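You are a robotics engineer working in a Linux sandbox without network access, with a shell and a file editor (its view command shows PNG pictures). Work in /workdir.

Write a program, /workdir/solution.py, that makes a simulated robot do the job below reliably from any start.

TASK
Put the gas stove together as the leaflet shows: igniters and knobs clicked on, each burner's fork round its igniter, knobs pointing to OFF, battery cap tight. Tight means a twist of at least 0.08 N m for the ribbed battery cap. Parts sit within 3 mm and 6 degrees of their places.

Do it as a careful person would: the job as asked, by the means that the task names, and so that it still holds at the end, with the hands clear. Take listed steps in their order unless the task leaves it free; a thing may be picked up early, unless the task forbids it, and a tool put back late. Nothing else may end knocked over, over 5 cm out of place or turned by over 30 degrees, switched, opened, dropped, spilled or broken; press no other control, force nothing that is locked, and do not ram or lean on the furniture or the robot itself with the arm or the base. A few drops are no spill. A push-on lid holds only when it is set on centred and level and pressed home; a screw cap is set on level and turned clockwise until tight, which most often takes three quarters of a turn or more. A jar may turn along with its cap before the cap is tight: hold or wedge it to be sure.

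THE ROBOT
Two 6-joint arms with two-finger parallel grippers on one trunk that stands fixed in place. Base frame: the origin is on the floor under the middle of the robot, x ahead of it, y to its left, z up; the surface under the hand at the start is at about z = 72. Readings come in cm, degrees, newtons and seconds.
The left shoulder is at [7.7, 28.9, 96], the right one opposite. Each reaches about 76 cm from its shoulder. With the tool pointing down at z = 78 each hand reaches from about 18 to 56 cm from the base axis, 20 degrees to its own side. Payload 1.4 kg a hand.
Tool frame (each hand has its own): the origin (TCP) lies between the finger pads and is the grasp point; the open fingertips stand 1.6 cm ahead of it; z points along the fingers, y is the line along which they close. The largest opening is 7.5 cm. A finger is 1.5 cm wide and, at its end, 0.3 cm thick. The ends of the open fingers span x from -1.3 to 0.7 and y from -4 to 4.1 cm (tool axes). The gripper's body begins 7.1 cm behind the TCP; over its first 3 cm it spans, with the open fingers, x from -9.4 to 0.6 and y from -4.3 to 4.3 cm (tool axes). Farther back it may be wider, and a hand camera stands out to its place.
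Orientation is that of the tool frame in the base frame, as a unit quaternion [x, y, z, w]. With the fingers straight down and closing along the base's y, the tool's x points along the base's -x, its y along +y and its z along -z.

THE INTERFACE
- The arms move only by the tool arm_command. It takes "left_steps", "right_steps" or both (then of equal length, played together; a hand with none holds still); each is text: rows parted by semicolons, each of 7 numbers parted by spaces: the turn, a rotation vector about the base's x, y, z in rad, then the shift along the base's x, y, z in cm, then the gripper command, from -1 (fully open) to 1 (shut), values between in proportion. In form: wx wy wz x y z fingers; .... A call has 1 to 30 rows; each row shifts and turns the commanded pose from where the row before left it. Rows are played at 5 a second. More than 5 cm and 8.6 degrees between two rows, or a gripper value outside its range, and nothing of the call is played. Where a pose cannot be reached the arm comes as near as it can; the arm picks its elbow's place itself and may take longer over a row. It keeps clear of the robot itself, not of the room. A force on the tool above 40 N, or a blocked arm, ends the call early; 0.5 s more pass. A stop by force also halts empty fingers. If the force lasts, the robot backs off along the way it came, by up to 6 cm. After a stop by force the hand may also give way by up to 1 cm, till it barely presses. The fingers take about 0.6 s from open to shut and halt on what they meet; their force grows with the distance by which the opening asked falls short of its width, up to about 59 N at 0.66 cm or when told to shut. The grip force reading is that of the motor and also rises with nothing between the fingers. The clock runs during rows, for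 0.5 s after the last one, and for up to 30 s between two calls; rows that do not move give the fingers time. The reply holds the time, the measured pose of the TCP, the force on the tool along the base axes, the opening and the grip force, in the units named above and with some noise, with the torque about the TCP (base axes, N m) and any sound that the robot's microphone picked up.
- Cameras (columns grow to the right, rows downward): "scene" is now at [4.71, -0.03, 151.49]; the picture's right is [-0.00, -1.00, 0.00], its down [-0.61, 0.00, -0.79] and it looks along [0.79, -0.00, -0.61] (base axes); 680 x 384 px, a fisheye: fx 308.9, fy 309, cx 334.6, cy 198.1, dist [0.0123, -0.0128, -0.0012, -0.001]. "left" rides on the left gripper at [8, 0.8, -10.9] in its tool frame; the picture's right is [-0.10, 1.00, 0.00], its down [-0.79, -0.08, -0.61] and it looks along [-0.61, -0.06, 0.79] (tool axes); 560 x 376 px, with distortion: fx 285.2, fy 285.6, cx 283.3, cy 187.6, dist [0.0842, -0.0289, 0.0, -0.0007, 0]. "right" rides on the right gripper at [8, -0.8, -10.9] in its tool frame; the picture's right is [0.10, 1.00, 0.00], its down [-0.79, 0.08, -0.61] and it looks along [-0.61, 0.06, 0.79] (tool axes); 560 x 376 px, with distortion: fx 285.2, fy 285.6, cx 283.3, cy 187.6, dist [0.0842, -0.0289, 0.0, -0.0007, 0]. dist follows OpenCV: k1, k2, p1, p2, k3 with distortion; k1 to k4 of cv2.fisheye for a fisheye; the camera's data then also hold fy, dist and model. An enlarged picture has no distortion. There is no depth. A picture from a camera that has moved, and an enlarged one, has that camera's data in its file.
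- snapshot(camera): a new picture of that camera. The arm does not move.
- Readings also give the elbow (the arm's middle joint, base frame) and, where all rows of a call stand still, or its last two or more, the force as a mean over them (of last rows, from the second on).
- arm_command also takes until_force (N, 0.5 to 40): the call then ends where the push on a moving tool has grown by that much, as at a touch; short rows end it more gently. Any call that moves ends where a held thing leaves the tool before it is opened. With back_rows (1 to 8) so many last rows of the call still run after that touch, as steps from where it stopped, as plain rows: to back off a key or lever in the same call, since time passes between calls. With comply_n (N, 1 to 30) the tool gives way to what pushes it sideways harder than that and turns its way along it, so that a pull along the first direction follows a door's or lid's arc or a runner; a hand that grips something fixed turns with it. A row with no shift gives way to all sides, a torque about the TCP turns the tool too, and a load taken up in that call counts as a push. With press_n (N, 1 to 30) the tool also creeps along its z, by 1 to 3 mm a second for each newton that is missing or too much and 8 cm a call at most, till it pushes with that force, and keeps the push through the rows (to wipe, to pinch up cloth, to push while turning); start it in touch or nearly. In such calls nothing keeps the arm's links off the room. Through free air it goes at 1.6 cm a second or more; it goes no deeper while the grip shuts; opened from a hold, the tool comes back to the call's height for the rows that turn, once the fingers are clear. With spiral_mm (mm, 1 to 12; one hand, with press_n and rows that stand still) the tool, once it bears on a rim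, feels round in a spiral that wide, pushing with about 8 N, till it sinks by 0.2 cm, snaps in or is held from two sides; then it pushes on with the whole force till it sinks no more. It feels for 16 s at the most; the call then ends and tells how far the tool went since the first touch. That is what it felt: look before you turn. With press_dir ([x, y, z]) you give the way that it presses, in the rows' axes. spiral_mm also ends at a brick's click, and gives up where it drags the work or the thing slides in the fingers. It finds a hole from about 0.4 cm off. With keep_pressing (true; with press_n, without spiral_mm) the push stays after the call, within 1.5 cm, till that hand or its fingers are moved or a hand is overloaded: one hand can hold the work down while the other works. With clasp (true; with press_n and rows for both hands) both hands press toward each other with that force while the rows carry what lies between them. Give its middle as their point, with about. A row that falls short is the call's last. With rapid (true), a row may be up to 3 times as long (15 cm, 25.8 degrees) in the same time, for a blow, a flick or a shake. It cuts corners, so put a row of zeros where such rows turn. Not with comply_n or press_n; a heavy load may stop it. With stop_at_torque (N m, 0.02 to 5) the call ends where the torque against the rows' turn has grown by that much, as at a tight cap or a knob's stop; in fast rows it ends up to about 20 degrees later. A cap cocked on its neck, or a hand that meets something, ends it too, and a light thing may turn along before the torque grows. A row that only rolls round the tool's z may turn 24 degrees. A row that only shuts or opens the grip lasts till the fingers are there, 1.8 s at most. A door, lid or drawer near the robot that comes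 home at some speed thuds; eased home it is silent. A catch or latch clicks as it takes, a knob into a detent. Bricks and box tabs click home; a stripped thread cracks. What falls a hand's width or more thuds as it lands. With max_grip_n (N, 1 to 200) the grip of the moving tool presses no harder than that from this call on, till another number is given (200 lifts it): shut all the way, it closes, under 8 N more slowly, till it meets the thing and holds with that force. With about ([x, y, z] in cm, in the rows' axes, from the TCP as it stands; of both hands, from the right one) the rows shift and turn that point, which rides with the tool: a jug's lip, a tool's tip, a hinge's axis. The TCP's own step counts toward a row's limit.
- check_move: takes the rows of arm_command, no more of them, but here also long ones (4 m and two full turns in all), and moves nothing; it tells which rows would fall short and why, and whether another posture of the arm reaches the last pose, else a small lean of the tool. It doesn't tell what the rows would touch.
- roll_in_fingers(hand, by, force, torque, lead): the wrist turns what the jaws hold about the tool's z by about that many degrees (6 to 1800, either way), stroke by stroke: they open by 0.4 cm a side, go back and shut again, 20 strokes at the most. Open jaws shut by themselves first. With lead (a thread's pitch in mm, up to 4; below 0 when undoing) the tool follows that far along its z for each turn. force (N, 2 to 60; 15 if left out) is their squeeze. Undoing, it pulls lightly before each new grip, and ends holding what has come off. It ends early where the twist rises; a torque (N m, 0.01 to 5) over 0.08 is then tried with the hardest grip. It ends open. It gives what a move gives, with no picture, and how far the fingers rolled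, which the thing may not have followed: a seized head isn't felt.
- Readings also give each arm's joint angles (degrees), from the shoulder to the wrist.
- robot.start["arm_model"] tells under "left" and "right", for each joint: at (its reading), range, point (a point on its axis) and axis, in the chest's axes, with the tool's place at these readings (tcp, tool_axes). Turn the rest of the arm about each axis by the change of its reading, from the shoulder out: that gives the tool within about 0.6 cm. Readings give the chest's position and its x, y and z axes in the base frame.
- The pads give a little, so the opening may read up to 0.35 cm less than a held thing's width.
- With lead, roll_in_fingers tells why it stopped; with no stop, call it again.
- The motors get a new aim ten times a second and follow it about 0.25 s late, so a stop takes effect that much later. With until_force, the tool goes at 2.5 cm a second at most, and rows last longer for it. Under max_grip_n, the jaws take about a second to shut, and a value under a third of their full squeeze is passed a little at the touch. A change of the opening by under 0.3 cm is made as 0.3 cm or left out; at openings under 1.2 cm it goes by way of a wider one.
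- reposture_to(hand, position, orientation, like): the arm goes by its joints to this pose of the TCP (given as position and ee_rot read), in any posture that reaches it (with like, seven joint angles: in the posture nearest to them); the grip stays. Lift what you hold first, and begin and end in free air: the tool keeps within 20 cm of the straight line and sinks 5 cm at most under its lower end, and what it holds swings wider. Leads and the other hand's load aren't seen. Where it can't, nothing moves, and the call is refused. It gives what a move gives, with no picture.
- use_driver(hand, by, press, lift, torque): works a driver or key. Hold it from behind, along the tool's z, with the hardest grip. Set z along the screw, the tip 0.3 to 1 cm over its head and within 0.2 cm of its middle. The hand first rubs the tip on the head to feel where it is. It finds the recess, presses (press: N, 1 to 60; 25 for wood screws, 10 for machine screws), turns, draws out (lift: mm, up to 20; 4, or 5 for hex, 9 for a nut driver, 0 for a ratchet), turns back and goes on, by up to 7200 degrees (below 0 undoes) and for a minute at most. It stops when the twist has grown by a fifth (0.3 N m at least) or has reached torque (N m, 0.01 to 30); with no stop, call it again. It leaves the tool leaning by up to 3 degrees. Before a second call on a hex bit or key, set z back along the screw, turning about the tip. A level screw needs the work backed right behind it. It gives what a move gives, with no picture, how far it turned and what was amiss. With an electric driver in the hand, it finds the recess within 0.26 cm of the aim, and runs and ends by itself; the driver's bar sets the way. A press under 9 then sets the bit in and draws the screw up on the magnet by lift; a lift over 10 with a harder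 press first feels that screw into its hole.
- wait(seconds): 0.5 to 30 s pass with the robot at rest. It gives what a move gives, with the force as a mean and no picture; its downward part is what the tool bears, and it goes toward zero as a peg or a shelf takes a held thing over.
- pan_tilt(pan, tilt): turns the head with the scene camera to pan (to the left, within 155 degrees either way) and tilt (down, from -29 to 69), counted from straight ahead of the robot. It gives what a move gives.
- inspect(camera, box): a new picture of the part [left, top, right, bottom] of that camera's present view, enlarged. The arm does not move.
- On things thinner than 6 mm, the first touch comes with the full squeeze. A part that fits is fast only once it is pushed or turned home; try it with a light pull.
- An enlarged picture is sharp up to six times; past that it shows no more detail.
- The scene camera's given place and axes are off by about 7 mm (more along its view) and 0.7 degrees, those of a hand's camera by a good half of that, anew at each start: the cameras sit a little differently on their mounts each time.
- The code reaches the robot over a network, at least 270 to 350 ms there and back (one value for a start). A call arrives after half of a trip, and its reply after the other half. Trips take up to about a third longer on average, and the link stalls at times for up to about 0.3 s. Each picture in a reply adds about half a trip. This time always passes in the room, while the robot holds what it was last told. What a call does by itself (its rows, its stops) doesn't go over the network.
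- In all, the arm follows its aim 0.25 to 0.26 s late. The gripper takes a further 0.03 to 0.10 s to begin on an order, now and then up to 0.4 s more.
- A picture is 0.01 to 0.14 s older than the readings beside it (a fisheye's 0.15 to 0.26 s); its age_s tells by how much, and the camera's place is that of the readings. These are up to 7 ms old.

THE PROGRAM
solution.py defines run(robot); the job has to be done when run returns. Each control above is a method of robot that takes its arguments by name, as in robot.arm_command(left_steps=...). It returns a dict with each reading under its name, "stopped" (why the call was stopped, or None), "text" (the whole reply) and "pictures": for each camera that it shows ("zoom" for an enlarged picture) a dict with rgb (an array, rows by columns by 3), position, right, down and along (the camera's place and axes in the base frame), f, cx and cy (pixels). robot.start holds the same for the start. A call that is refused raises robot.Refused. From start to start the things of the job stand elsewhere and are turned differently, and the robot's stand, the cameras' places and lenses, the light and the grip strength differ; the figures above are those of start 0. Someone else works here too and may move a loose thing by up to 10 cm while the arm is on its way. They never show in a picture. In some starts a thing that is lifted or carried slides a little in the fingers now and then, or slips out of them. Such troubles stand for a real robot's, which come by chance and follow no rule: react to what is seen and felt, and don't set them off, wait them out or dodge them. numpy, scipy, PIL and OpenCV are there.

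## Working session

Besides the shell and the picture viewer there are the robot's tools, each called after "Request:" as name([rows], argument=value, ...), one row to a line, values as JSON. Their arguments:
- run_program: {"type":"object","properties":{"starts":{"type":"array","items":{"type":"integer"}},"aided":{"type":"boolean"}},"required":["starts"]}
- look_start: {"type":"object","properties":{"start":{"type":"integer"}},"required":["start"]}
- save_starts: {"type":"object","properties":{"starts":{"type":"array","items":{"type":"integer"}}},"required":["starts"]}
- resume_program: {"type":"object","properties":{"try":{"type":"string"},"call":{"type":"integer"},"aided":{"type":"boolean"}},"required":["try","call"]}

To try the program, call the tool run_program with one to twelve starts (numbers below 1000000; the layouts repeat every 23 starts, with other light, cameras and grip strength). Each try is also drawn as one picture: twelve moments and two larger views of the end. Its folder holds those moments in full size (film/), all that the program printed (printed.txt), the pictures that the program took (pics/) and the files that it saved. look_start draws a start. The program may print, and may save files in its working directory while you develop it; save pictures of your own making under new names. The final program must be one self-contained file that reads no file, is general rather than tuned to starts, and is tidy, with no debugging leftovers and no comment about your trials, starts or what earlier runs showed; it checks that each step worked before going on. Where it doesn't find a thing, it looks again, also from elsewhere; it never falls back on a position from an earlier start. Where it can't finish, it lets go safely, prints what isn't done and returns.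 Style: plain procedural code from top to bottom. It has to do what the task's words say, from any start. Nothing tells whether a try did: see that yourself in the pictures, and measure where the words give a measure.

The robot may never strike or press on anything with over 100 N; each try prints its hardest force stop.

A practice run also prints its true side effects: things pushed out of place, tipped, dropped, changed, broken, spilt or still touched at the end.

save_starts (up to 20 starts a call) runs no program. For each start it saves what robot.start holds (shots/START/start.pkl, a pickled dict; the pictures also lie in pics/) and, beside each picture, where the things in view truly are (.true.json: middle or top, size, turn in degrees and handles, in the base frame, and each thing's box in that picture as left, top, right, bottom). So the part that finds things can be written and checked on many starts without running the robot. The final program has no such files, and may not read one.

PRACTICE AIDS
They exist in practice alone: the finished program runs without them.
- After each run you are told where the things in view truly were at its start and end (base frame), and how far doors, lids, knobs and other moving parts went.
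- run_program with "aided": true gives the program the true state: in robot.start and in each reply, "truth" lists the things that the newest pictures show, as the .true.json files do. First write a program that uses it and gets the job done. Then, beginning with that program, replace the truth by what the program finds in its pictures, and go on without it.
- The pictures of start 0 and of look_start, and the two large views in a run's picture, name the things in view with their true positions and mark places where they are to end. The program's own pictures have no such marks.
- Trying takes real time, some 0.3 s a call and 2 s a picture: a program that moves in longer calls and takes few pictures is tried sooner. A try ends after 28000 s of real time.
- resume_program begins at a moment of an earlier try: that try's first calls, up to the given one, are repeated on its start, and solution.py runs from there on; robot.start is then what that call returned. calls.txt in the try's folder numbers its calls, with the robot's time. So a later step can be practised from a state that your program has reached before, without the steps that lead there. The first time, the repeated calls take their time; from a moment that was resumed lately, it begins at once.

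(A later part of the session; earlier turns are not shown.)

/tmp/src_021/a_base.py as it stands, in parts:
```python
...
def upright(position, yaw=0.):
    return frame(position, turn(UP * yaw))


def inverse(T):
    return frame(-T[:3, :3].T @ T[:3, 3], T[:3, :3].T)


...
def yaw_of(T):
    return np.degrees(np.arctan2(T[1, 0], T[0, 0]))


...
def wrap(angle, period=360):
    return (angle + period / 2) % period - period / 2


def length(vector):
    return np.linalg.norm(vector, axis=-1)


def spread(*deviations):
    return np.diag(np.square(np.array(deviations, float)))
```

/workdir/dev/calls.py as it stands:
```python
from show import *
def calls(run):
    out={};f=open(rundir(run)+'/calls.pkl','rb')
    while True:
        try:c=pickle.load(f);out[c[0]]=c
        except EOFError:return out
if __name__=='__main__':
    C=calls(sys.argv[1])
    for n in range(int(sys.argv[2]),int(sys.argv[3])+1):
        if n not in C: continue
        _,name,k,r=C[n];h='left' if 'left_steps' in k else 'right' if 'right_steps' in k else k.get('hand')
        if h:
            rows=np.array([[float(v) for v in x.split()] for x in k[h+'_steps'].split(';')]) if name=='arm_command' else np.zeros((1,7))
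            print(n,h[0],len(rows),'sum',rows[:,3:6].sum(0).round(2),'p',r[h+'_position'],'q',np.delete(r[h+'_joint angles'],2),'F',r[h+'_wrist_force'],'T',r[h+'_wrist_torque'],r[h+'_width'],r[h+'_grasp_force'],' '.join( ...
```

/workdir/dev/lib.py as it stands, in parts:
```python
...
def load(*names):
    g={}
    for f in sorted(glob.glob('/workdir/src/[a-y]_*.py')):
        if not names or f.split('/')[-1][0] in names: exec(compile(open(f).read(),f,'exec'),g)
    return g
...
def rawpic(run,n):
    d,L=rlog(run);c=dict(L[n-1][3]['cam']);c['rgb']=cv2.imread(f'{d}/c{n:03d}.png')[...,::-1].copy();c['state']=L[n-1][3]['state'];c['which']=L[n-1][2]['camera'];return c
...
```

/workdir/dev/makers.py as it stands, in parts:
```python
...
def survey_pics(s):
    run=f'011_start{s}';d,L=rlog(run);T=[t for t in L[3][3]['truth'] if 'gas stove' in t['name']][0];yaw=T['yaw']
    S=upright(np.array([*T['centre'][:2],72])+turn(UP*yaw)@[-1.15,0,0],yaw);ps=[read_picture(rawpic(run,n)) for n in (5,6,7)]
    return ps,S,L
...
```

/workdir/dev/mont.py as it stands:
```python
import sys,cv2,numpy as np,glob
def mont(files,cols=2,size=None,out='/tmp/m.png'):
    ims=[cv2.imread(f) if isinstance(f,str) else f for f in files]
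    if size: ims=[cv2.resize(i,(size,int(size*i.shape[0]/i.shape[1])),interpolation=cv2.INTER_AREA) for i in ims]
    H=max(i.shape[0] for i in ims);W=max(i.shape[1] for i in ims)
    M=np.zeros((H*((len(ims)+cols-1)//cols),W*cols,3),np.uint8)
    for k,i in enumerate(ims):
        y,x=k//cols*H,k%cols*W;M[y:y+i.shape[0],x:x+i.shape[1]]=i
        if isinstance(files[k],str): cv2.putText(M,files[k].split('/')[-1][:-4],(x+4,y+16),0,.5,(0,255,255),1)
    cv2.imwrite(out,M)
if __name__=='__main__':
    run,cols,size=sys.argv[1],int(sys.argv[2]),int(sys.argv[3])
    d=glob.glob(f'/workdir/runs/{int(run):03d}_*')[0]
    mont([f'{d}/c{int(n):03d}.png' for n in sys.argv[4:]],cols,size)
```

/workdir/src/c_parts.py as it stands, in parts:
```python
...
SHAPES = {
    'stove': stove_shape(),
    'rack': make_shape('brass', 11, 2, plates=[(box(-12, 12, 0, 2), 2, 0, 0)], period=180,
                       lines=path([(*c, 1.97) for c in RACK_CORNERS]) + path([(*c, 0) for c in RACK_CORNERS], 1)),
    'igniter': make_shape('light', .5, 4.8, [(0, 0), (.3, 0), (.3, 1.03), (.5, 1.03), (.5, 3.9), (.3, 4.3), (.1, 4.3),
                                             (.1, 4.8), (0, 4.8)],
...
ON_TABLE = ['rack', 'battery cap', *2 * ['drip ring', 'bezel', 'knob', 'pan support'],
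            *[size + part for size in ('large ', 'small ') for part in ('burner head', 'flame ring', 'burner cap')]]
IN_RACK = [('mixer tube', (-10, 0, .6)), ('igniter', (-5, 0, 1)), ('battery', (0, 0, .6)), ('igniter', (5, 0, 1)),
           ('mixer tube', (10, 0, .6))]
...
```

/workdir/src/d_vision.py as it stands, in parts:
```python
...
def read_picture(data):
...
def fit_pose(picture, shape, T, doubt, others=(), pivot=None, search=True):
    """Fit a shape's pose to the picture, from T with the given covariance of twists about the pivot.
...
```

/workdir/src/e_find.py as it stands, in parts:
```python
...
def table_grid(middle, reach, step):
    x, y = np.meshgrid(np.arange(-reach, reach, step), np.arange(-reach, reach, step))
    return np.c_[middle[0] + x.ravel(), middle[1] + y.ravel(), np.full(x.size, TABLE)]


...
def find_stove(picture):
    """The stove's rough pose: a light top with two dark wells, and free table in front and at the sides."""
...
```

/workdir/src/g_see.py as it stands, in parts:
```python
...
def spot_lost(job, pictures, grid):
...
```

```bash
cd /workdir/dev; cat > t5.py <<'E'
from lib import *
import makers
g=load('a','b','c','d','e','f','g');globals().update({k:v for k,v in g.items() if not k.startswith('__')})
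N=[];LAY={}
g['note']=lambda *a,level=0:N.append(a);g['keep']=lambda *a:0
for s in map(int,sys.argv[1:]):
    ps,S,L=makers.survey_pics(s);t=time.time();w=read_picture(rawpic(f'011_start{s}',4));T=find_stove(w);T2,q,_=fit_pose(ps[1],SHAPES['stove'],T,spread(.8,.8,3,1.2,1.2,1))
    S=upright([*T2[:2,3],72],yaw_of(T2));E=S@inverse(T2)
    for p in ps:p['pose']=E@p['pose']
    N.clear();job=dict(stove=S,things=[],lost=list(ON_TABLE),slots=IN_RACK);spot_lost(job,ps,table_grid(S[:3,3],70,.45));t=time.time()-t;th=job['things'];N.pop();LAY[s]=(S,th)
    print(s,'lost',job['lost'],'t',round(t,1),'other',sorted([(round(float(a[2]),2),a[1],a[3][:2].round().tolist()) for a in N if all(length(a[3]-x['pose'][:3,3])>2.5 or x['kind']!=a[1] for x in th)])[-2:],'lowest',sorted((round(float(a[2]),2),a[1]) for a in N if a[5] and a[2]>1.1)[:3],'heads',[round(wrap(yaw_of(x['pose'])-yaw_of(S))) for x in th if x['kind'].endswith('head')],flush=True)
old=pickle.load(open('layouts.pkl','rb'));old.update(LAY);pickle.dump(old,open('layouts.pkl','wb'))
E
python t5.py 0 1 2 3 4 5 6 7 8 10
```

```text
0 lost [] t 24.8 other [(1.24, 'small burner head', [39.0, -14.0]), (1.27, 'large burner cap', [37.0, -22.0])] lowest [(1.32, 'rack'), (1.34, 'drip ring'), (1.51, 'small burner head')] heads [21, 4]
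1 lost [] t 23.7 other [(1.25, 'battery cap', [75.0, -22.0]), (1.26, 'small burner head', [38.0, -17.0])] lowest [(1.4, 'rack'), (1.43, 'drip ring'), (1.61, 'drip ring')] heads [-22, 11]
2 lost [] t 22.0 other [(1.17, 'battery cap', [63.0, -13.0]), (1.21, 'small burner cap', [78.0, -18.0])] lowest [(1.25, 'pan support'), (1.41, 'rack'), (1.43, 'drip ring')] heads [3, -6]
3 lost [] t 22.4 other [(1.25, 'small burner head', [37.0, 22.0]), (1.35, 'small burner cap', [69.0, -23.0])] lowest [(1.46, 'rack'), (1.47, 'drip ring'), (1.54, 'drip ring')] heads [14, 3]
4 lost [] t 24.2 other [(1.29, 'small burner head', [37.0, -13.0]), (1.3, 'small burner head', [42.0, 23.0])] lowest [(1.4, 'drip ring'), (1.47, 'rack'), (1.59, 'drip ring')] heads [-2, 21]
5 lost [] t 24.4 other [(1.24, 'large burner cap', [36.0, -24.0]), (1.25, 'small burner head', [34.0, -8.0])] lowest [(1.14, 'pan support'), (1.29, 'rack'), (1.43, 'drip ring')] heads [2, -22]
6 lost [] t 22.7 other [(1.24, 'small burner cap', [69.0, 32.0]), (1.3, 'small burner cap', [69.0, -25.0])] lowest [(1.38, 'rack'), (1.41, 'drip ring'), (1.55, 'drip ring')] heads [-7, 5]
7 lost ['knob'] t 23.2 other [(1.19, 'small burner cap', [69.0, 29.0]), (1.3, 'small burner cap', [75.0, -28.0])] lowest [(1.25, 'pan support'), (1.47, 'drip ring'), (1.47, 'rack')] heads [3, -8]
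8 lost [] t 22.2 other [(1.24, 'small burner head', [36.0, 25.0]), (1.27, 'small burner head', [36.0, 25.0])] lowest [(1.41, 'drip ring'), (1.49, 'rack'), (1.59, 'drip ring')] heads [5, 7]
10 lost ['rack', 'drip ring', 'drip ring', 'bezel', 'knob', 'large flame ring', 'large burner cap'] t 21.9 other [(1.33, 'small burner head', [21.0, 58.0]), (1.38, 'small burner head', [21.0, 58.0])] lowest [(1.24, 'pan support'), (1.44, 'large burner head'), (1.51, 'small burner cap')] heads [14, 1]
```

Request:
run_program(starts=[3,7,1,0])

```text
start 3: the program ran to its end; ended at 754 s after 355 calls; force stops 0; side effects: none; picture: runs/022_start3/film.png
truly, at the start (base frame, cm): cream gas stove middle [57.3, 2.6, 75.9], turned -92.0 degrees; brass mixer tube middle [39.4, 14.0, 74.6], turned -98.0 degrees; drip ring middle [41.2, 48.8, 72.9], turned -94.0 degrees; large flame ring middle [48.9, 31.5, 72.6], turned -107.0 degrees; large burner cap middle [39.5, 36.2, 72.7], turned -93.0 degrees; black pan support middle [61.6, 52.4, 74.4], turned -75.0 degrees; chrome knob bezel middle [38.3, 22.9, 72.4], turned -62.0 degrees; brass mixer tube middle [36.6, -5.8, 74.6], turned -98.0 degrees; drip ring middle [41.9, -38.8, 72.9], turned -74.0 degrees; small burner head middle [60.2, -28.1, 73.4], turned -90.0 degrees; small flame ring middle [47.7, -24.4, 72.6], turned -86.0 degrees; small burner cap middle [35.4, -22.1, 72.7], turned -87.0 degrees; black pan support middle [61.3, -42.4, 74.4], turned -98.0 degrees; chrome knob bezel middle [35.1, -14.7, 72.4], turned -85.0 degrees; green igniter battery middle [38.0, 4.1, 75.1], turned -98.0 degrees; white igniter middle [38.7, 9.1, 75.4], turned -98.0 degrees
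truly, at the end (base frame, cm): cream gas stove middle [57.3, 2.6, 75.9], turned -92.0 degrees; brass mixer tube middle [61.1, 13.7, 77.2], turned -87.0 degrees; drip ring middle [61.4, 28.2, 76.1], turned 2.0 degrees; large burner head middle [66.7, 27.1, 73.6], turned -172.0 degrees; large flame ring middle [61.0, 13.9, 75.8], turned -67.0 degrees; large burner cap middle [60.8, 13.6, 80.0], turned -120.0 degrees; black pan support middle [61.6, 52.4, 74.4], turned -75.0 degrees; chrome knob bezel middle [38.3, 22.9, 72.4], turned -62.0 degrees; brass mixer tube middle [36.6, -5.7, 74.6], turned -97.0 degrees; drip ring middle [41.9, -38.8, 72.9], turned -74.0 degrees; small burner head middle [60.2, -28.1, 73.4], turned -90.0 degrees; small flame ring middle [47.7, -24.4, 72.6], turned -86.0 degrees; small burner cap middle [35.4, -22.1, 72.7], turned -87.0 degrees; black pan support middle [61.3, -42.4, 74.4], turned -98.0 degrees; chrome knob bezel middle [35.1, -14.7, 72.4], turned -85.0 degrees; green igniter battery middle [37.8, 4.2, 75.1], turned -97.0 degrees
38 ==  0 igniter -1 t 200
70 ==  2 mixer tube -1 t 326
97 ==  4 drip ring -1 t 430
Not done: drip ring
171 ==  6 large burner head -1 t 724
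Setback: the large burner head is not where it was
173 SETBACK the large burner head is not where it was
Setback: no large burner head is to be seen
218 SETBACK no large burner head is to be seen
Setback: the large burner head is not where it was
231 SETBACK the large burner head is not where it was
Setback: no large burner head is to be seen
277 SETBACK no large burner head is to be seen
Not done: large burner head
277 ==  8 large flame ring -1 t 1256
Setback: the fingers do not get round the large flame ring
293 SETBACK the fingers do not get round the large flame ring
Not done: large flame ring
327 ==  10 large burner cap -1 t 1449
Not done: large burner cap
354 ==  end t 1551

start 7: the program ran to its end; ended at 613 s after 321 calls; force stops 0; side effects: none; picture: runs/022_start7/film.png
truly, at the start (base frame, cm): cream gas stove middle [58.7, 2.0, 75.9], turned -92.0 degrees; brass mixer tube middle [38.0, 15.3, 74.6], turned -97.0 degrees; drip ring middle [44.4, 49.8, 72.9], turned -129.0 degrees; large burner head middle [60.5, 33.4, 73.4], turned -98.0 degrees; large flame ring middle [50.4, 35.5, 72.6], turned -91.0 degrees; large burner cap middle [38.8, 34.7, 72.7], turned -106.0 degrees; black pan support middle [68.7, 49.5, 74.4], turned -96.0 degrees; chrome knob bezel middle [35.7, 27.1, 72.4], turned -93.0 degrees; brass mixer tube middle [35.5, -4.5, 74.6], turned -97.0 degrees; drip ring middle [38.6, -34.8, 72.9], turned -90.0 degrees; small burner head middle [61.0, -24.7, 73.4], turned -89.0 degrees; small flame ring middle [50.8, -24.7, 72.6], turned -70.0 degrees; small burner cap middle [36.2, -22.0, 72.7], turned -71.0 degrees; black pan support middle [61.5, -40.0, 74.4], turned -82.0 degrees; chrome knob bezel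 middle [37.0, -12.8, 72.4], turned -77.0 degrees; green igniter battery middle [36.8, 5.4, 75.1], turned -97.0 degrees
truly, at the end (base frame, cm): cream gas stove middle [58.7, 2.0, 75.9], turned -92.0 degrees; brass mixer tube middle [37.9, 15.3, 74.6], turned -97.0 degrees; drip ring middle [61.8, -6.9, 78.0], turned -156.0 degrees; large burner head middle [60.5, 33.4, 73.4], turned -98.0 degrees; large flame ring middle [50.4, 35.5, 72.6], turned -91.0 degrees; large burner cap middle [38.8, 34.7, 72.7], turned -106.0 degrees; black pan support middle [68.7, 49.5, 74.4], turned -96.0 degrees; chrome knob bezel middle [35.7, 27.1, 72.4], turned -93.0 degrees; brass mixer tube middle [61.9, -7.0, 77.2], turned -124.0 degrees; drip ring middle [66.9, -20.3, 76.7], turned -5.0 degrees; small burner head middle [63.6, -27.4, 73.4], turned -113.0 degrees; small flame ring middle [61.9, -7.4, 77.4], turned -49.0 degrees; small burner cap middle [61.6, -7.0, 80.0], turned -64.0 degrees; black pan support middle [61.4, -40.0, 74.4], turned -82.0 degrees; chrome knob bezel middle [37.0, -12.8, 72.4], turned -77.0 degrees; green igniter battery middle [36.6, 5.4, 75.1], turned -97.0 degrees
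38 ==  1 igniter 1 t 194
64 ==  3 mixer tube 1 t 291
95 ==  5 drip ring 1 t 402
Setback: stopped in row 24 (right hand): the held thing left the tool; the commanded pose is now the measured one
108 SETBACK stopped in row 24 (right hand): the held thing left the tool; the commanded pose is now the measured one
182 ==  7 small burner head 1 t 750
Setback: the small burner head is not in the fingers
198 SETBACK the small burner head is not in the fingers
Setback: the small burner head is not in the fingers
212 SETBACK the small burner head is not in the fingers
Setback: the small burner head is not in the fingers
228 SETBACK the small burner head is not in the fingers
247 ==  fetched t 1008
Setback: the fingers do not get round the small burner head
263 SETBACK the fingers do not get round the small burner head
Not done: small burner head
268 ==  9 small flame ring 1 t 1098
Not done: small flame ring
295 ==  11 small burner cap 1 t 1189
Not done: small burner cap
320 ==  end t 1280

start 1: the program ran to its end; ended at 639 s after 321 calls; force stops 0; side effects: none; picture: runs/022_start1/film.png
truly, at the start (base frame, cm): cream gas stove middle [62.5, 2.9, 75.9], turned -91.0 degrees; brass mixer tube middle [38.3, 13.1, 74.6], turned -74.0 degrees; drip ring middle [39.9, 48.6, 72.9], turned -92.0 degrees; large burner head middle [55.8, 35.7, 73.4], turned -80.0 degrees; large flame ring middle [46.2, 29.8, 72.6], turned -105.0 degrees; large burner cap middle [35.9, 36.1, 72.7], turned -111.0 degrees; black pan support middle [64.3, 51.0, 74.4], turned -96.0 degrees; chrome knob bezel middle [36.2, 20.5, 72.4], turned -107.0 degrees; brass mixer tube middle [43.8, -6.1, 74.6], turned -74.0 degrees; drip ring middle [42.9, -40.2, 72.9], turned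 -106.0 degrees; small burner head middle [55.9, -24.2, 73.4], turned -113.0 degrees; small flame ring middle [47.5, -25.1, 72.6], turned -119.0 degrees; small burner cap middle [39.7, -26.0, 72.7], turned -121.0 degrees; black pan support middle [62.3, -38.4, 74.4], turned -88.0 degrees; chrome knob bezel middle [37.8, -18.0, 72.4], turned -95.0 degrees; green igniter battery middle [41.0, 3.5, 75.1], turned -74.0 degrees
truly, at the end (base frame, cm): cream gas stove middle [62.5, 2.9, 75.9], turned -91.0 degrees; brass mixer tube middle [38.2, 13.1, 74.6], turned -74.0 degrees; drip ring middle [39.9, 48.6, 72.9], turned -92.0 degrees; large burner head middle [55.8, 35.7, 73.4], turned -80.0 degrees; large flame ring middle [46.2, 29.8, 72.6], turned -105.0 degrees; large burner cap middle [35.9, 36.1, 72.7], turned -111.0 degrees; black pan support middle [64.3, 51.0, 74.4], turned -96.0 degrees; chrome knob bezel middle [36.2, 20.5, 72.4], turned -107.0 degrees; brass mixer tube middle [43.7, -6.1, 74.6], turned -74.0 degrees; drip ring middle [42.9, -40.2, 72.9], turned -106.0 degrees; small burner head middle [55.9, -24.2, 73.4], turned -113.0 degrees; small flame ring middle [47.5, -25.1, 72.6], turned -119.0 degrees; small burner cap middle [39.7, -26.0, 72.7], turned -121.0 degrees; black pan support middle [62.3, -38.4, 74.4], turned -88.0 degrees; chrome knob bezel middle [37.8, -18.0, 72.4], turned -95.0 degrees; green igniter battery middle [54.2, 4.3, 77.7], turned -58.0 degrees
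38 ==  14 battery 0 t 198
79 ==  17 battery cap 0 t 346
Setback: the battery cap is not where it was
82 SETBACK the battery cap is not where it was
154 ==  before screw t 630
320 ==  end t 1374

start 0: the program ran to its end; ended at 852 s after 464 calls; force stops 1, the hardest at 40 N; side effects: none; picture: runs/022_start0/film.png
truly, at the start (base frame, cm): cream gas stove middle [61.2, 4.7, 75.9], turned -85.0 degrees; brass mixer tube middle [36.6, 14.8, 74.6], turned -75.0 degrees; drip ring middle [41.0, 45.6, 72.9], turned -88.0 degrees; large burner head middle [58.4, 33.6, 73.4], turned -64.0 degrees; large flame ring middle [49.2, 33.0, 72.6], turned -89.0 degrees; large burner cap middle [37.1, 31.5, 72.7], turned -92.0 degrees; black pan support middle [62.6, 52.5, 74.4], turned -97.0 degrees; chrome knob bezel middle [34.8, 23.2, 72.4], turned -78.0 degrees; brass mixer tube middle [41.9, -4.5, 74.6], turned -75.0 degrees; drip ring middle [44.8, -42.6, 72.9], turned -107.0 degrees; small burner head middle [56.9, -28.3, 73.4], turned -82.0 degrees; small flame ring middle [46.8, -23.9, 72.6], turned -99.0 degrees; small burner cap middle [36.7, -22.2, 72.7], turned -84.0 degrees; black pan support middle [64.9, -43.3, 74.4], turned -92.0 degrees; chrome knob bezel middle [39.3, -14.3, 72.4], turned -102.0 degrees; green igniter battery middle [39.3, 5.1, 75.1], turned -75.0 degrees
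truly, at the end (base frame, cm): cream gas stove middle [61.2, 4.7, 75.9], turned -85.0 degrees; brass mixer tube middle [36.6, 14.8, 74.6], turned -75.0 degrees; drip ring middle [41.0, 45.6, 72.9], turned -88.0 degrees; large burner head middle [58.4, 33.6, 73.4], turned -64.0 degrees; large flame ring middle [49.2, 33.0, 72.6], turned -89.0 degrees; large burner cap middle [37.1, 31.5, 72.7], turned -92.0 degrees; black pan support middle [62.6, 52.5, 74.4], turned -97.0 degrees; chrome knob bezel middle [34.8, 23.2, 72.4], turned -78.0 degrees; brass mixer tube middle [41.9, -4.5, 74.6], turned -75.0 degrees; drip ring middle [44.8, -42.6, 72.9], turned -107.0 degrees; small burner head middle [56.9, -28.3, 73.4], turned -82.0 degrees; small flame ring middle [46.8, -23.9, 72.6], turned -99.0 degrees; small burner cap middle [36.7, -22.2, 72.7], turned -84.0 degrees; black pan support middle [64.9, -43.3, 74.4], turned -92.0 degrees; chrome knob bezel middle [39.3, -14.3, 72.4], turned -102.0 degrees; black stove knob middle [69.7, 36.3, 73.3], turned -119.0 degrees
38 ==  14 battery 0 t 199
64 ==  16 knob 1 t 303
78 ==  fetched t 364
Setback: the knob does not click
147 SETBACK the knob does not click
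Setback: the knob does not click
199 SETBACK the knob does not click
222 ==  17 battery cap 0 t 870
Setback: stopped in row 5 (right hand): the force on the tool passed its limit at 40 N (the readings are from after the stop); the commanded pose is now the measured one
229 SETBACK stopped in row 5 (right hand): the force on the tool passed its limit at 40 N (the readings are from after the stop); the commanded pose is now the measured one
247 ==  fetched t 945
302 ==  before screw t 1147
463 ==  end t 1968
```

```bash
cd /workdir; cat runs/022_start3/notes.txt | grep -v '^[34]|' | grep -v sighting | cut -c1-170 | tail -n +18 | head -120
```

```text
1|38 errors [0.18,-0.74,0.22,0.33,0.52,0.4,0.11,0.09,0.63,2.54,2.1,0.28,0.18,0.02,-0.01,0.03,0.01,-0.02,0.62,0.08,0.45]
0|38 ==  0 igniter -1 t 200
1|38 plan igniter False 16.24 left 15.00
1|41 thing igniter 0.95 [0.02,-0.16,0.69,0.05,0.75,-0.02] 0.97
1|43 thing igniter 0.95 [0.04,-0.08,-0.13,-0.03,0.02,-0.12] 0.85
2|44 settled 1 off 0.12 dz 0.11 turn [0.18,-0.74,-0.19]
1|44 down [-0.09,0.88,0.19,-0.16,0.05,-0.1] [-1.6,0.4,1.1]
1|46 gripped 0.92 [-0.4,-0.31,0.3,0.03,0.04,0.04] gap 0.05
1|49 held 0.91 [0.28,0.12,-0.07,-0.11,-0.,-0.07]
1|49 held 0.59 [5.94,1.37,-1.57,0.11,-0.19,-0.31]
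1|50 stove 0.97 [0.07,-0.01,0.04,0.3,-0.19,-0.02] [0.32,0.56,0.36,0.15,0.09,0.13]
2|59 settled 8 off 0.03 dz -0.03 turn [0.29,0.12,-0.01]
1|59    aimed off [0.19,0.01,1.6] turn [-0.23,-0.88,0.01] F [-0.,-0.,0.] w 0.92
1|62 stove 0.92 [0.03,0.12,0.12,0.29,0.01,-0.14] [0.28,0.6,0.35,0.15,0.07,0.13]
1|62    entered off [-0.05,0.01,0.13] turn [0.34,0.1,0.01] F [-4.,2.,3.] w 0.92
1|64 HEARD heard: snap
1|64    pushed 16 off [0.03,0.1,0.19] turn [0.35,-0.17,0.1] F [-0.,0.,1.] w 0.91
1|69 stove 0.96 [0.04,-0.15,0.23,0.42,0.07,0.25] [0.33,0.56,0.37,0.15,0.09,0.13]
1|70 seated igniter 0.93 [0.21,-0.02,0.,-0.02,-0.,0.05]
0|70 ==  2 mixer tube -1 t 326
1|70 plan mixer tube False 28.02 left 25.00
1|72 thing mixer tube 0.94 [0.1,0.18,-5.16,-0.04,0.66,-0.06] 0.53
1|74 thing mixer tube 0.85 [0.12,0.28,2.22,0.1,0.09,-0.12] 0.41
2|75 settled 1 off 0.17 dz -0.00 turn [0.24,0.27,2.14]
1|75 down [-0.24,-0.27,-2.14,-0.13,-0.08,-0.] [0.,0.,0.8]
1|77 gripped 1.69 [-1.01,0.34,-1.9,-0.01,0.15,0.2] gap 0.18
1|80 held 0.98 [-0.26,0.53,0.12,-0.06,-0.02,-0.07]
1|80 held 0.98 [-0.29,0.55,0.08,-0.02,-0.02,-0.13]
1|81 stove 0.95 [0.08,-0.04,-0.02,0.22,-0.1,0.01] [0.35,0.67,0.45,0.16,0.08,0.12]
2|86 settled 4 off 0.01 dz -0.09 turn [0.22,-0.2,0.09]
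1|86    aimed off [0.22,-0.01,2.64] turn [-0.27,-0.57,-0.09] F [-5.,2.,-2.] w 1.69
1|89 stove 0.88 [0.1,0.1,0.02,0.22,-0.07,-0.08] [0.35,0.6,0.47,0.16,0.07,0.11]
1|89    entered off [0.06,-0.,1.08] turn [0.05,0.2,-0.14] F [1.,1.,2.] w 1.69
1|91    lowered off [0.05,-0.02,-0.12] turn [0.1,0.07,-0.16] F [-5.,2.,5.] w 1.69
1|96 stove 0.95 [0.,-0.16,0.06,0.29,-0.03,0.27] [0.34,0.66,0.45,0.16,0.08,0.12]
1|97 seated mixer tube 0.89 [-1.21,0.64,-0.02,-0.02,-0.03,-0.03]
0|97 ==  4 drip ring -1 t 430
1|97 plan drip ring False 40.72 left 52.00
1|99 thing drip ring 0.71 [-0.26,-0.51,4.64,0.95,-0.28,0.22] 0.20
1|101 thing drip ring 0.93 [0.09,0.17,-2.65,-0.07,-0.18,0.39] 0.59
2|103 settled 2 off 0.16 dz -0.03 turn [1.13,0.94,-3.69]
2|113 settled 9 off 0.18 dz -0.67 turn [3.41,1.89,-2.8]
1|113 down [-2.74,-2.4,3.01,0.1,0.17,0.58] [2.2,4.4,1.]
1|115 gripped 0.79 [-3.75,2.92,1.43,0.22,0.03,0.1] gap 0.63
1|118 held 0.32 [-2.1,-1.62,1.19,-0.18,-0.2,-0.]
1|118 held 0.34 [-2.52,-4.92,2.07,-0.26,-0.26,-0.16]
1|119 stove 0.91 [0.,0.46,0.04,-0.04,0.35,-0.19] [0.98,0.91,0.83,0.25,0.15,0.23]
2|130 settled 9 off 0.40 dz -1.28 turn [-1.23,1.37,-0.1]
1|130    aimed off [0.65,-0.29,2.98] turn [2.03,-2.89,0.17] F [0.,-0.,-0.] w 0.70
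1|133 stove 0.85 [0.3,0.83,-0.12,-0.14,0.27,-0.35] [1.11,0.9,1.04,0.4,0.13,0.27]
1|133    entered off [0.92,-0.34,2.63] turn [2.15,-4.,0.3] F [-4.,1.,7.] w 0.72
2|146 settled 9 off 0.09 dz -0.52 turn [-0.23,1.08,-0.07]
1|146    aimed off [0.38,-0.02,2.22] turn [0.73,-2.13,0.07] F [0.,-0.,0.] w 0.72
1|149 stove 0.77 [0.21,0.75,-0.34,-0.14,0.14,-0.31] [1.96,1.29,1.7,0.62,0.13,0.37]
1|149    entered off [0.26,0.04,1.1] turn [1.03,-1.62,0.36] F [-2.,2.,5.] w 0.72
2|162 settled 9 off 0.06 dz -0.40 turn [0.5,0.74,0.45]
1|162    aimed off [0.53,0.05,2.1] turn [-0.08,-1.89,-0.45] F [-0.,0.,-0.] w 0.70
1|165 stove 0.82 [0.21,0.78,-0.39,-0.18,0.12,-0.31] [1.94,1.24,1.67,0.65,0.12,0.4]
1|165    entered off [0.45,0.17,1.03] turn [0.28,-1.33,-0.02] F [-3.,1.,6.] w 0.70
1|170 stove 0.79 [-0.02,0.39,-0.25,0.05,0.3,0.01] [1.24,1.15,1.01,0.7,0.15,0.46]
1|171 seated drip ring 0.45 [-4.06,1.36,-0.02,-0.09,-0.08,-0.7]
0|171 ==  6 large burner head -1 t 724
1|171 plan large burner head False 28.50 left 25.00
1|173 thing large burner head 0.22 [-0.04,0.05,112.71,0.39,2.38,-0.01] -0.02
0|173 SETBACK the large burner head is not where it was
1|184 scene 0.94 [-0.49,0.05,-0.02,0.04,0.02,0.23]
1|184 lost ['large burner head']
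1|186 lost ['large burner head']
1|189 lost ['large burner head']
1|192 lost ['large burner head']
1|195 lost ['large burner head']
1|197 lost ['large burner head']
1|199 lost ['large burner head']
1|202 lost ['large burner head']
1|205 lost ['large burner head']
1|208 lost ['large burner head']
1|211 lost ['large burner head']
1|215 lost ['large burner head']
1|218 lost ['large burner head']
0|218 SETBACK no large burner head is to be seen
1|224 scene 0.93 [-0.47,0.04,-0.,0.04,0.02,0.23]
1|224 lost ['large burner head']
1|226 lost ['large burner head']
1|229 lost []
1|229 plan large burner head True 117.11 left 50.00
1|231 thing large burner head 0.35 [0.,-0.04,-168.72,-0.25,-0.05,0.04] 0.05
0|231 SETBACK the large burner head is not where it was
1|243 scene 0.98 [-0.45,0.04,0.01,0.03,0.02,0.25]
1|243 lost ['large burner head']
1|245 lost ['large burner head']
1|248 lost ['large burner head']
1|251 lost ['large burner head']
1|254 lost ['large burner head']
1|256 lost ['large burner head']
1|258 lost ['large burner head']
1|261 lost ['large burner head']
1|264 lost ['large burner head']
1|267 lost ['large burner head']
1|270 lost ['large burner head']
1|274 lost ['large burner head']
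1|277 lost ['large burner head']
0|277 SETBACK no large burner head is to be seen
0|277 ==  8 large flame ring -1 t 1256
1|277 plan large flame ring False 28.16 left 25.00
1|279 thing large flame ring 0.95 [0.07,-0.01,1.43,0.43,-2.6,0.01] 0.03
1|282 thing large flame ring 0.95 [-0.18,0.16,0.04,-0.11,-0.15,-0.19] -0.16
2|292 settled 9 off 1.51 dz -0.59 turn [3.28,0.08,-1.39]
1|293 down [-4.24,-0.86,1.56,0.84,1.66,0.35] [-5.1,0.4,7.]
0|293 SETBACK the fingers do not get round the large flame ring
1|298 plan large flame ring False 68.93 left 40.00
1|300 thing large flame ring 0.92 [-0.38,-0.18,-4.66,-0.11,0.13,0.28] 0.11
1|302 thing large flame ring 0.90 [0.04,0.07,-0.27,-0.03,0.14,0.01] 0.13
2|303 settled 1 off 0.18 dz -0.01 turn [0.14,-0.53,-0.86]
1|304 down [0.07,0.4,0.84,-0.2,-0.02,0.32] [-5.7,-0.7,8.4]
1|306 gripped 5.57 [0.33,0.18,0.72,0.04,0.07,-0.03] gap 0.02
1|309 held 0.93 [0.09,0.51,-0.08,0.04,-0.,0.01]
1|309 held 0.93 [0.1,0.51,-0.08,0.02,-0.,0.04]
1|310 stove 0.91 [0.07,-0.03,-0.02,0.12,-0.11,0.06] [0.3,0.65,0.51,0.2,0.1,0.1]
2|318 settled 7 off 0.06 dz 0.18 turn [-0.6,0.01,-0.29]
1|318    aimed off [0.16,0.03,0.92] turn [0.57,-0.26,0.29] F [-1.,1.,-1.] w 5.57
```

View /workdir/runs/022_start3/film.png

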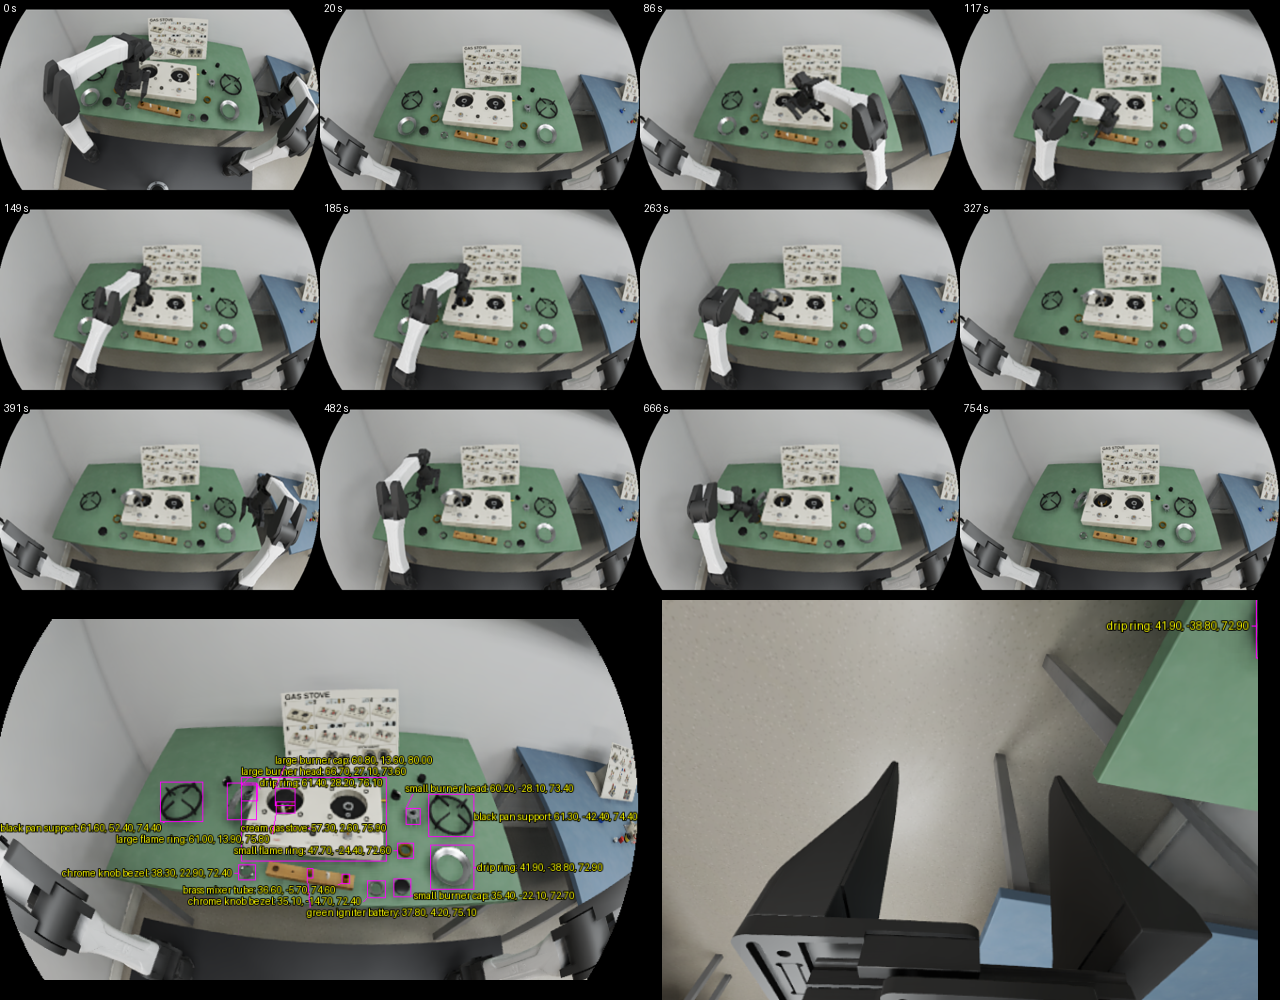

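```bash
cd /workdir/dev; python show.py 22_start3 3 460 99 101 118 131 147 163 170 171 173; grep -E '^[1-4]\|(9[89]|10[0-9]|11[0-9]|12[0-9]|130) ' ../runs/022_start3/notes.txt | cut -c1-200; python calls.py 22_start3 98 118
```

```text
4|98 glide left 40.14 [-0.05,1.45,0.78,-1.1,0.04,-0.09] [-0.24,0.58,0.67,-0.28,0.76,0.56]
1|99 thing drip ring 0.71 [-0.26,-0.51,4.64,0.95,-0.28,0.22] 0.20
4|100 glide left 40.66 [0.5,-1.45,0.8,-1.1,-0.8,0.78] [-0.04,0.31,-0.,1.29,0.34,0.21]
1|101 thing drip ring 0.93 [0.09,0.17,-2.65,-0.07,-0.18,0.39] 0.59
3|102 pulse [0.,0.,0.,-1.76,-1.6,0.] [-0.22,0.13,-0.07,-0.73,-0.8,-0.02]
3|103 pulse [0.,0.,0.,-0.9,-1.4,0.] [-0.09,0.24,-0.39,-0.36,-0.99,-0.14]
2|103 settled 2 off 0.16 dz -0.03 turn [1.13,0.94,-3.69]
3|104 pulse [1.19,1.18,-2.,1.34,1.15,-0.97] [0.44,1.65,-2.07,2.07,-1.57,-0.74]
3|105 pulse [0.89,0.25,-0.86,0.19,2.,-0.55] [0.29,0.16,-0.79,-0.06,0.05,-0.61]
3|106 pulse [0.73,0.12,-0.36,0.18,2.,-0.18] [0.4,-0.1,-0.3,0.61,1.14,-0.2]
3|107 pulse [0.,1.06,0.,-0.4,-0.43,0.] [-0.05,0.04,0.59,-0.63,-1.21,0.18]
3|108 pulse [0.,0.71,0.,-0.,0.7,0.] [-0.02,0.01,-0.05,0.08,0.08,0.1]
3|109 pulse [0.,0.75,0.,-0.,0.57,0.] [-0.03,0.26,-0.43,0.43,-0.09,-0.27]
3|110 pulse [0.,0.76,0.,-0.31,0.54,0.] [-0.04,-0.3,0.54,-0.51,-0.02,0.21]
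3|111 pulse [0.,0.79,0.,-0.,0.46,0.] [-0.03,0.1,-0.14,0.2,-0.05,-0.12]
3|112 pulse [0.,0.79,0.,-0.34,0.42,0.] [-0.09,0.02,0.06,-0.02,-0.17,-0.01]
3|113 pulse [0.,0.81,0.,-0.35,0.35,0.] [-0.1,0.08,0.04,-0.02,-0.1,0.1]
2|113 settled 9 off 0.18 dz -0.67 turn [3.41,1.89,-2.8]
1|113 down [-2.74,-2.4,3.01,0.1,0.17,0.58] [2.2,4.4,1.]
1|115 gripped 0.79 [-3.75,2.92,1.43,0.22,0.03,0.1] gap 0.63
4|116 glide left 41.13 [0.05,-1.45,0.8,1.1,-0.04,0.11] [0.1,0.1,0.5,0.1,-0.23,-0.01]
4|117 glide left 49.89 [0.01,1.45,0.8,-1.1,0.01,0.01] [0.61,-0.75,-0.,-0.83,0.22,-0.05]
1|118 held 0.32 [-2.1,-1.62,1.19,-0.18,-0.2,-0.]
1|118 held 0.34 [-2.52,-4.92,2.07,-0.26,-0.26,-0.16]
1|119 stove 0.91 [0.,0.46,0.04,-0.04,0.35,-0.19] [0.98,0.91,0.83,0.25,0.15,0.23]
4|120 glide left 50.06 [-0.5,1.45,0.21,-1.1,-0.8,-0.6] [0.32,-0.78,0.26,-4.53,-3.11,-0.14]
3|121 pulse [-0.25,0.46,0.44,2.,1.96,-0.19] [-0.12,0.7,0.54,-0.73,1.17,-0.26]
3|122 pulse [0.,-0.,0.,2.,1.23,0.] [0.03,0.01,-0.04,0.04,0.3,-0.16]
3|123 pulse [0.,-0.,0.,2.,1.1,0.] [-0.01,0.07,0.03,-0.2,0.15,0.1]
3|124 pulse [0.,-0.,0.,2.,1.,0.] [0.17,-0.15,-0.04,0.31,0.6,-0.]
3|125 pulse [0.,-0.,0.,2.,0.89,0.] [0.12,-0.01,0.03,-0.1,0.31,-0.07]
3|126 pulse [0.,-0.14,0.,2.,0.83,0.] [0.04,-0.96,-0.05,1.84,0.6,0.04]
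3|127 pulse [0.,0.88,0.,2.,1.26,0.] [0.17,0.22,-0.,0.07,0.65,0.07]
3|128 pulse [0.,0.66,0.,2.,1.05,0.] [0.22,0.47,-0.01,-0.14,0.61,-0.04]
3|129 pulse [0.,0.,0.,2.,0.84,0.] [0.21,0.02,0.03,-0.03,0.51,0.]
3|130 pulse [0.,-0.,0.,2.,0.74,0.] [0.07,-0.03,-0.05,0.08,0.2,-0.05]
2|130 settled 9 off 0.40 dz -1.28 turn [-1.23,1.37,-0.1]
1|130    aimed off [0.65,-0.29,2.98] turn [2.03,-2.89,0.17] F [0.,-0.,-0.] w 0.70
98 l 24 sum [-26.88  45.05 -10.87] p [34.23, 58.54, 74.98] q [-59.   80.9  41.1  86.6  45.5 -44.2] F [-0.9, -2.5, 1.7] T [-0.04, 0.12, 0.0] 1.89 0.1 
100 l 6 sum [ 3.12 -0.96  0.78] p [36.47, 56.92, 74.28] q [-56.7  76.8  51.6  75.3  41.4 -36.8] F [2.0, 7.8, -0.7] T [-0.01, 0.08, -0.08] 1.88 0.0 
102 l 3 sum [-1.04 -0.51 -0.79] p [36.69, 57.09, 74.19] q [-56.9  76.7  52.1  74.1  40.6 -36.7] F [0.7, 1.6, -0.3] T [0.01, -0.09, 0.02] 1.89 0.1 
103 l 3 sum [ 0.19  0.24 -0.08] p [36.98, 57.26, 74.21] q [-57.   76.7  52.   73.5  39.6 -36.7] F [-0.7, -1.5, 0.3] T [-0.02, -0.08, 0.02] 1.89 0.0 
104 l 5 sum [0.29 0.17 0.02] p [37.39, 56.76, 74.19] q [-56.5  78.3  50.   75.4  38.1 -37.3] F [4.9, 7.2, 0.6] T [0.01, -0.04, -0.06] 1.87 0.0 
105 l 5 sum [ 0.41 -0.5  -0.02] p [37.69, 56.9, 74.19] q [-56.3  78.6  49.   75.6  38.  -38.2] F [0.6, 3.1, -1.2] T [0.03, -0.07, 0.01] 1.89 0.0 
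106 l 5 sum [0.3  0.14 0.  ] p [37.62, 56.75, 74.22] q [-55.9  78.6  48.6  76.3  39.2 -38.4] F [1.4, 3.8, -1.3] T [0.01, 0.02, -0.07] 1.89 0.0 
107 l 3 sum [-0.07 -0.15  0.03] p [37.81, 56.61, 74.18] q [-55.9  78.5  49.3  75.5  38.  -38.1] F [0.5, 3.0, 0.6] T [0.02, -0.07, -0.04] 1.88 0.1 
108 l 3 sum [ 0.19 -0.14 -0.04] p [37.78, 56.62, 74.19] q [-56.   78.6  49.2  75.7  38.  -38.1] F [-0.3, 1.7, -0.3] T [0.06, -0.02, -0.04] 1.88 0.1 
109 l 3 sum [-0.03  0.01  0.01] p [37.77, 56.62, 74.19] q [-56.   78.6  49.2  75.7  38.  -38.1] F [2.4, 5.9, -0.2] T [0.05, 0.03, -0.05] 1.88 0.0 
110 l 3 sum [-0.01  0.    0.  ] p [37.76, 56.64, 74.19] q [-56.   78.6  49.2  75.7  38.  -38.1] F [3.2, 8.1, 0.2] T [0.06, 0.03, -0.02] 1.88 0.1 
111 l 3 sum [-0.01  0.02  0.  ] p [37.74, 56.63, 74.19] q [-56.   78.6  49.3  75.7  37.9 -38.1] F [2.4, 4.2, -0.3] T [0.02, -0.04, -0.04] 1.88 0.1 
112 l 3 sum [-0.02 -0.01  0.  ] p [37.72, 56.64, 74.19] q [-56.1  78.6  49.4  75.6  37.7 -38.1] F [3.5, 6.0, 0.3] T [0.04, 0.05, -0.02] 1.88 0.2 
113 l 3 sum [-0.02  0.01  0.  ] p [37.67, 56.65, 74.15] q [-56.2  78.6  49.4  75.6  37.7 -38.1] F [2.2, 4.4, 1.0] T [0.05, 0.01, -0.03] 1.88 0.1 
114 l 1 sum [0. 0. 0.] p [37.64, 56.66, 74.18] q [-56.3  78.6  49.4  75.7  37.6 -38.2] F [1.4, 0.6, 0.7] T [0.08, -0.07, -0.04] 0.79 43.1 
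115 l 2 sum [0. 0. 0.] p [37.65, 56.66, 74.19] q [-56.3  78.6  49.5  75.7  37.6 -38.2] F [-0.4, 0.9, 1.3] T [0.03, -0.07, -0.01] 0.79 42.9 
116 l 4 sum [-0.06 -0.28  4.28] p [37.6, 56.33, 77.08] q [-56.2  74.3  51.9  78.3  37.2 -38. ] F [2.8, 7.3, -2.2] T [0.07, -0.05, 0.04] 0.73 46.3 
117 l 29 sum [ 15.81 -39.89   6.26] p [53.88, 15.99, 86.34] q [  7.7  30.5 129.1 -41.1  78.8  80.5] F [-4.5, 0.0, 4.9] T [0.21, 0.02, 0.3] 0.66 54.9 
```

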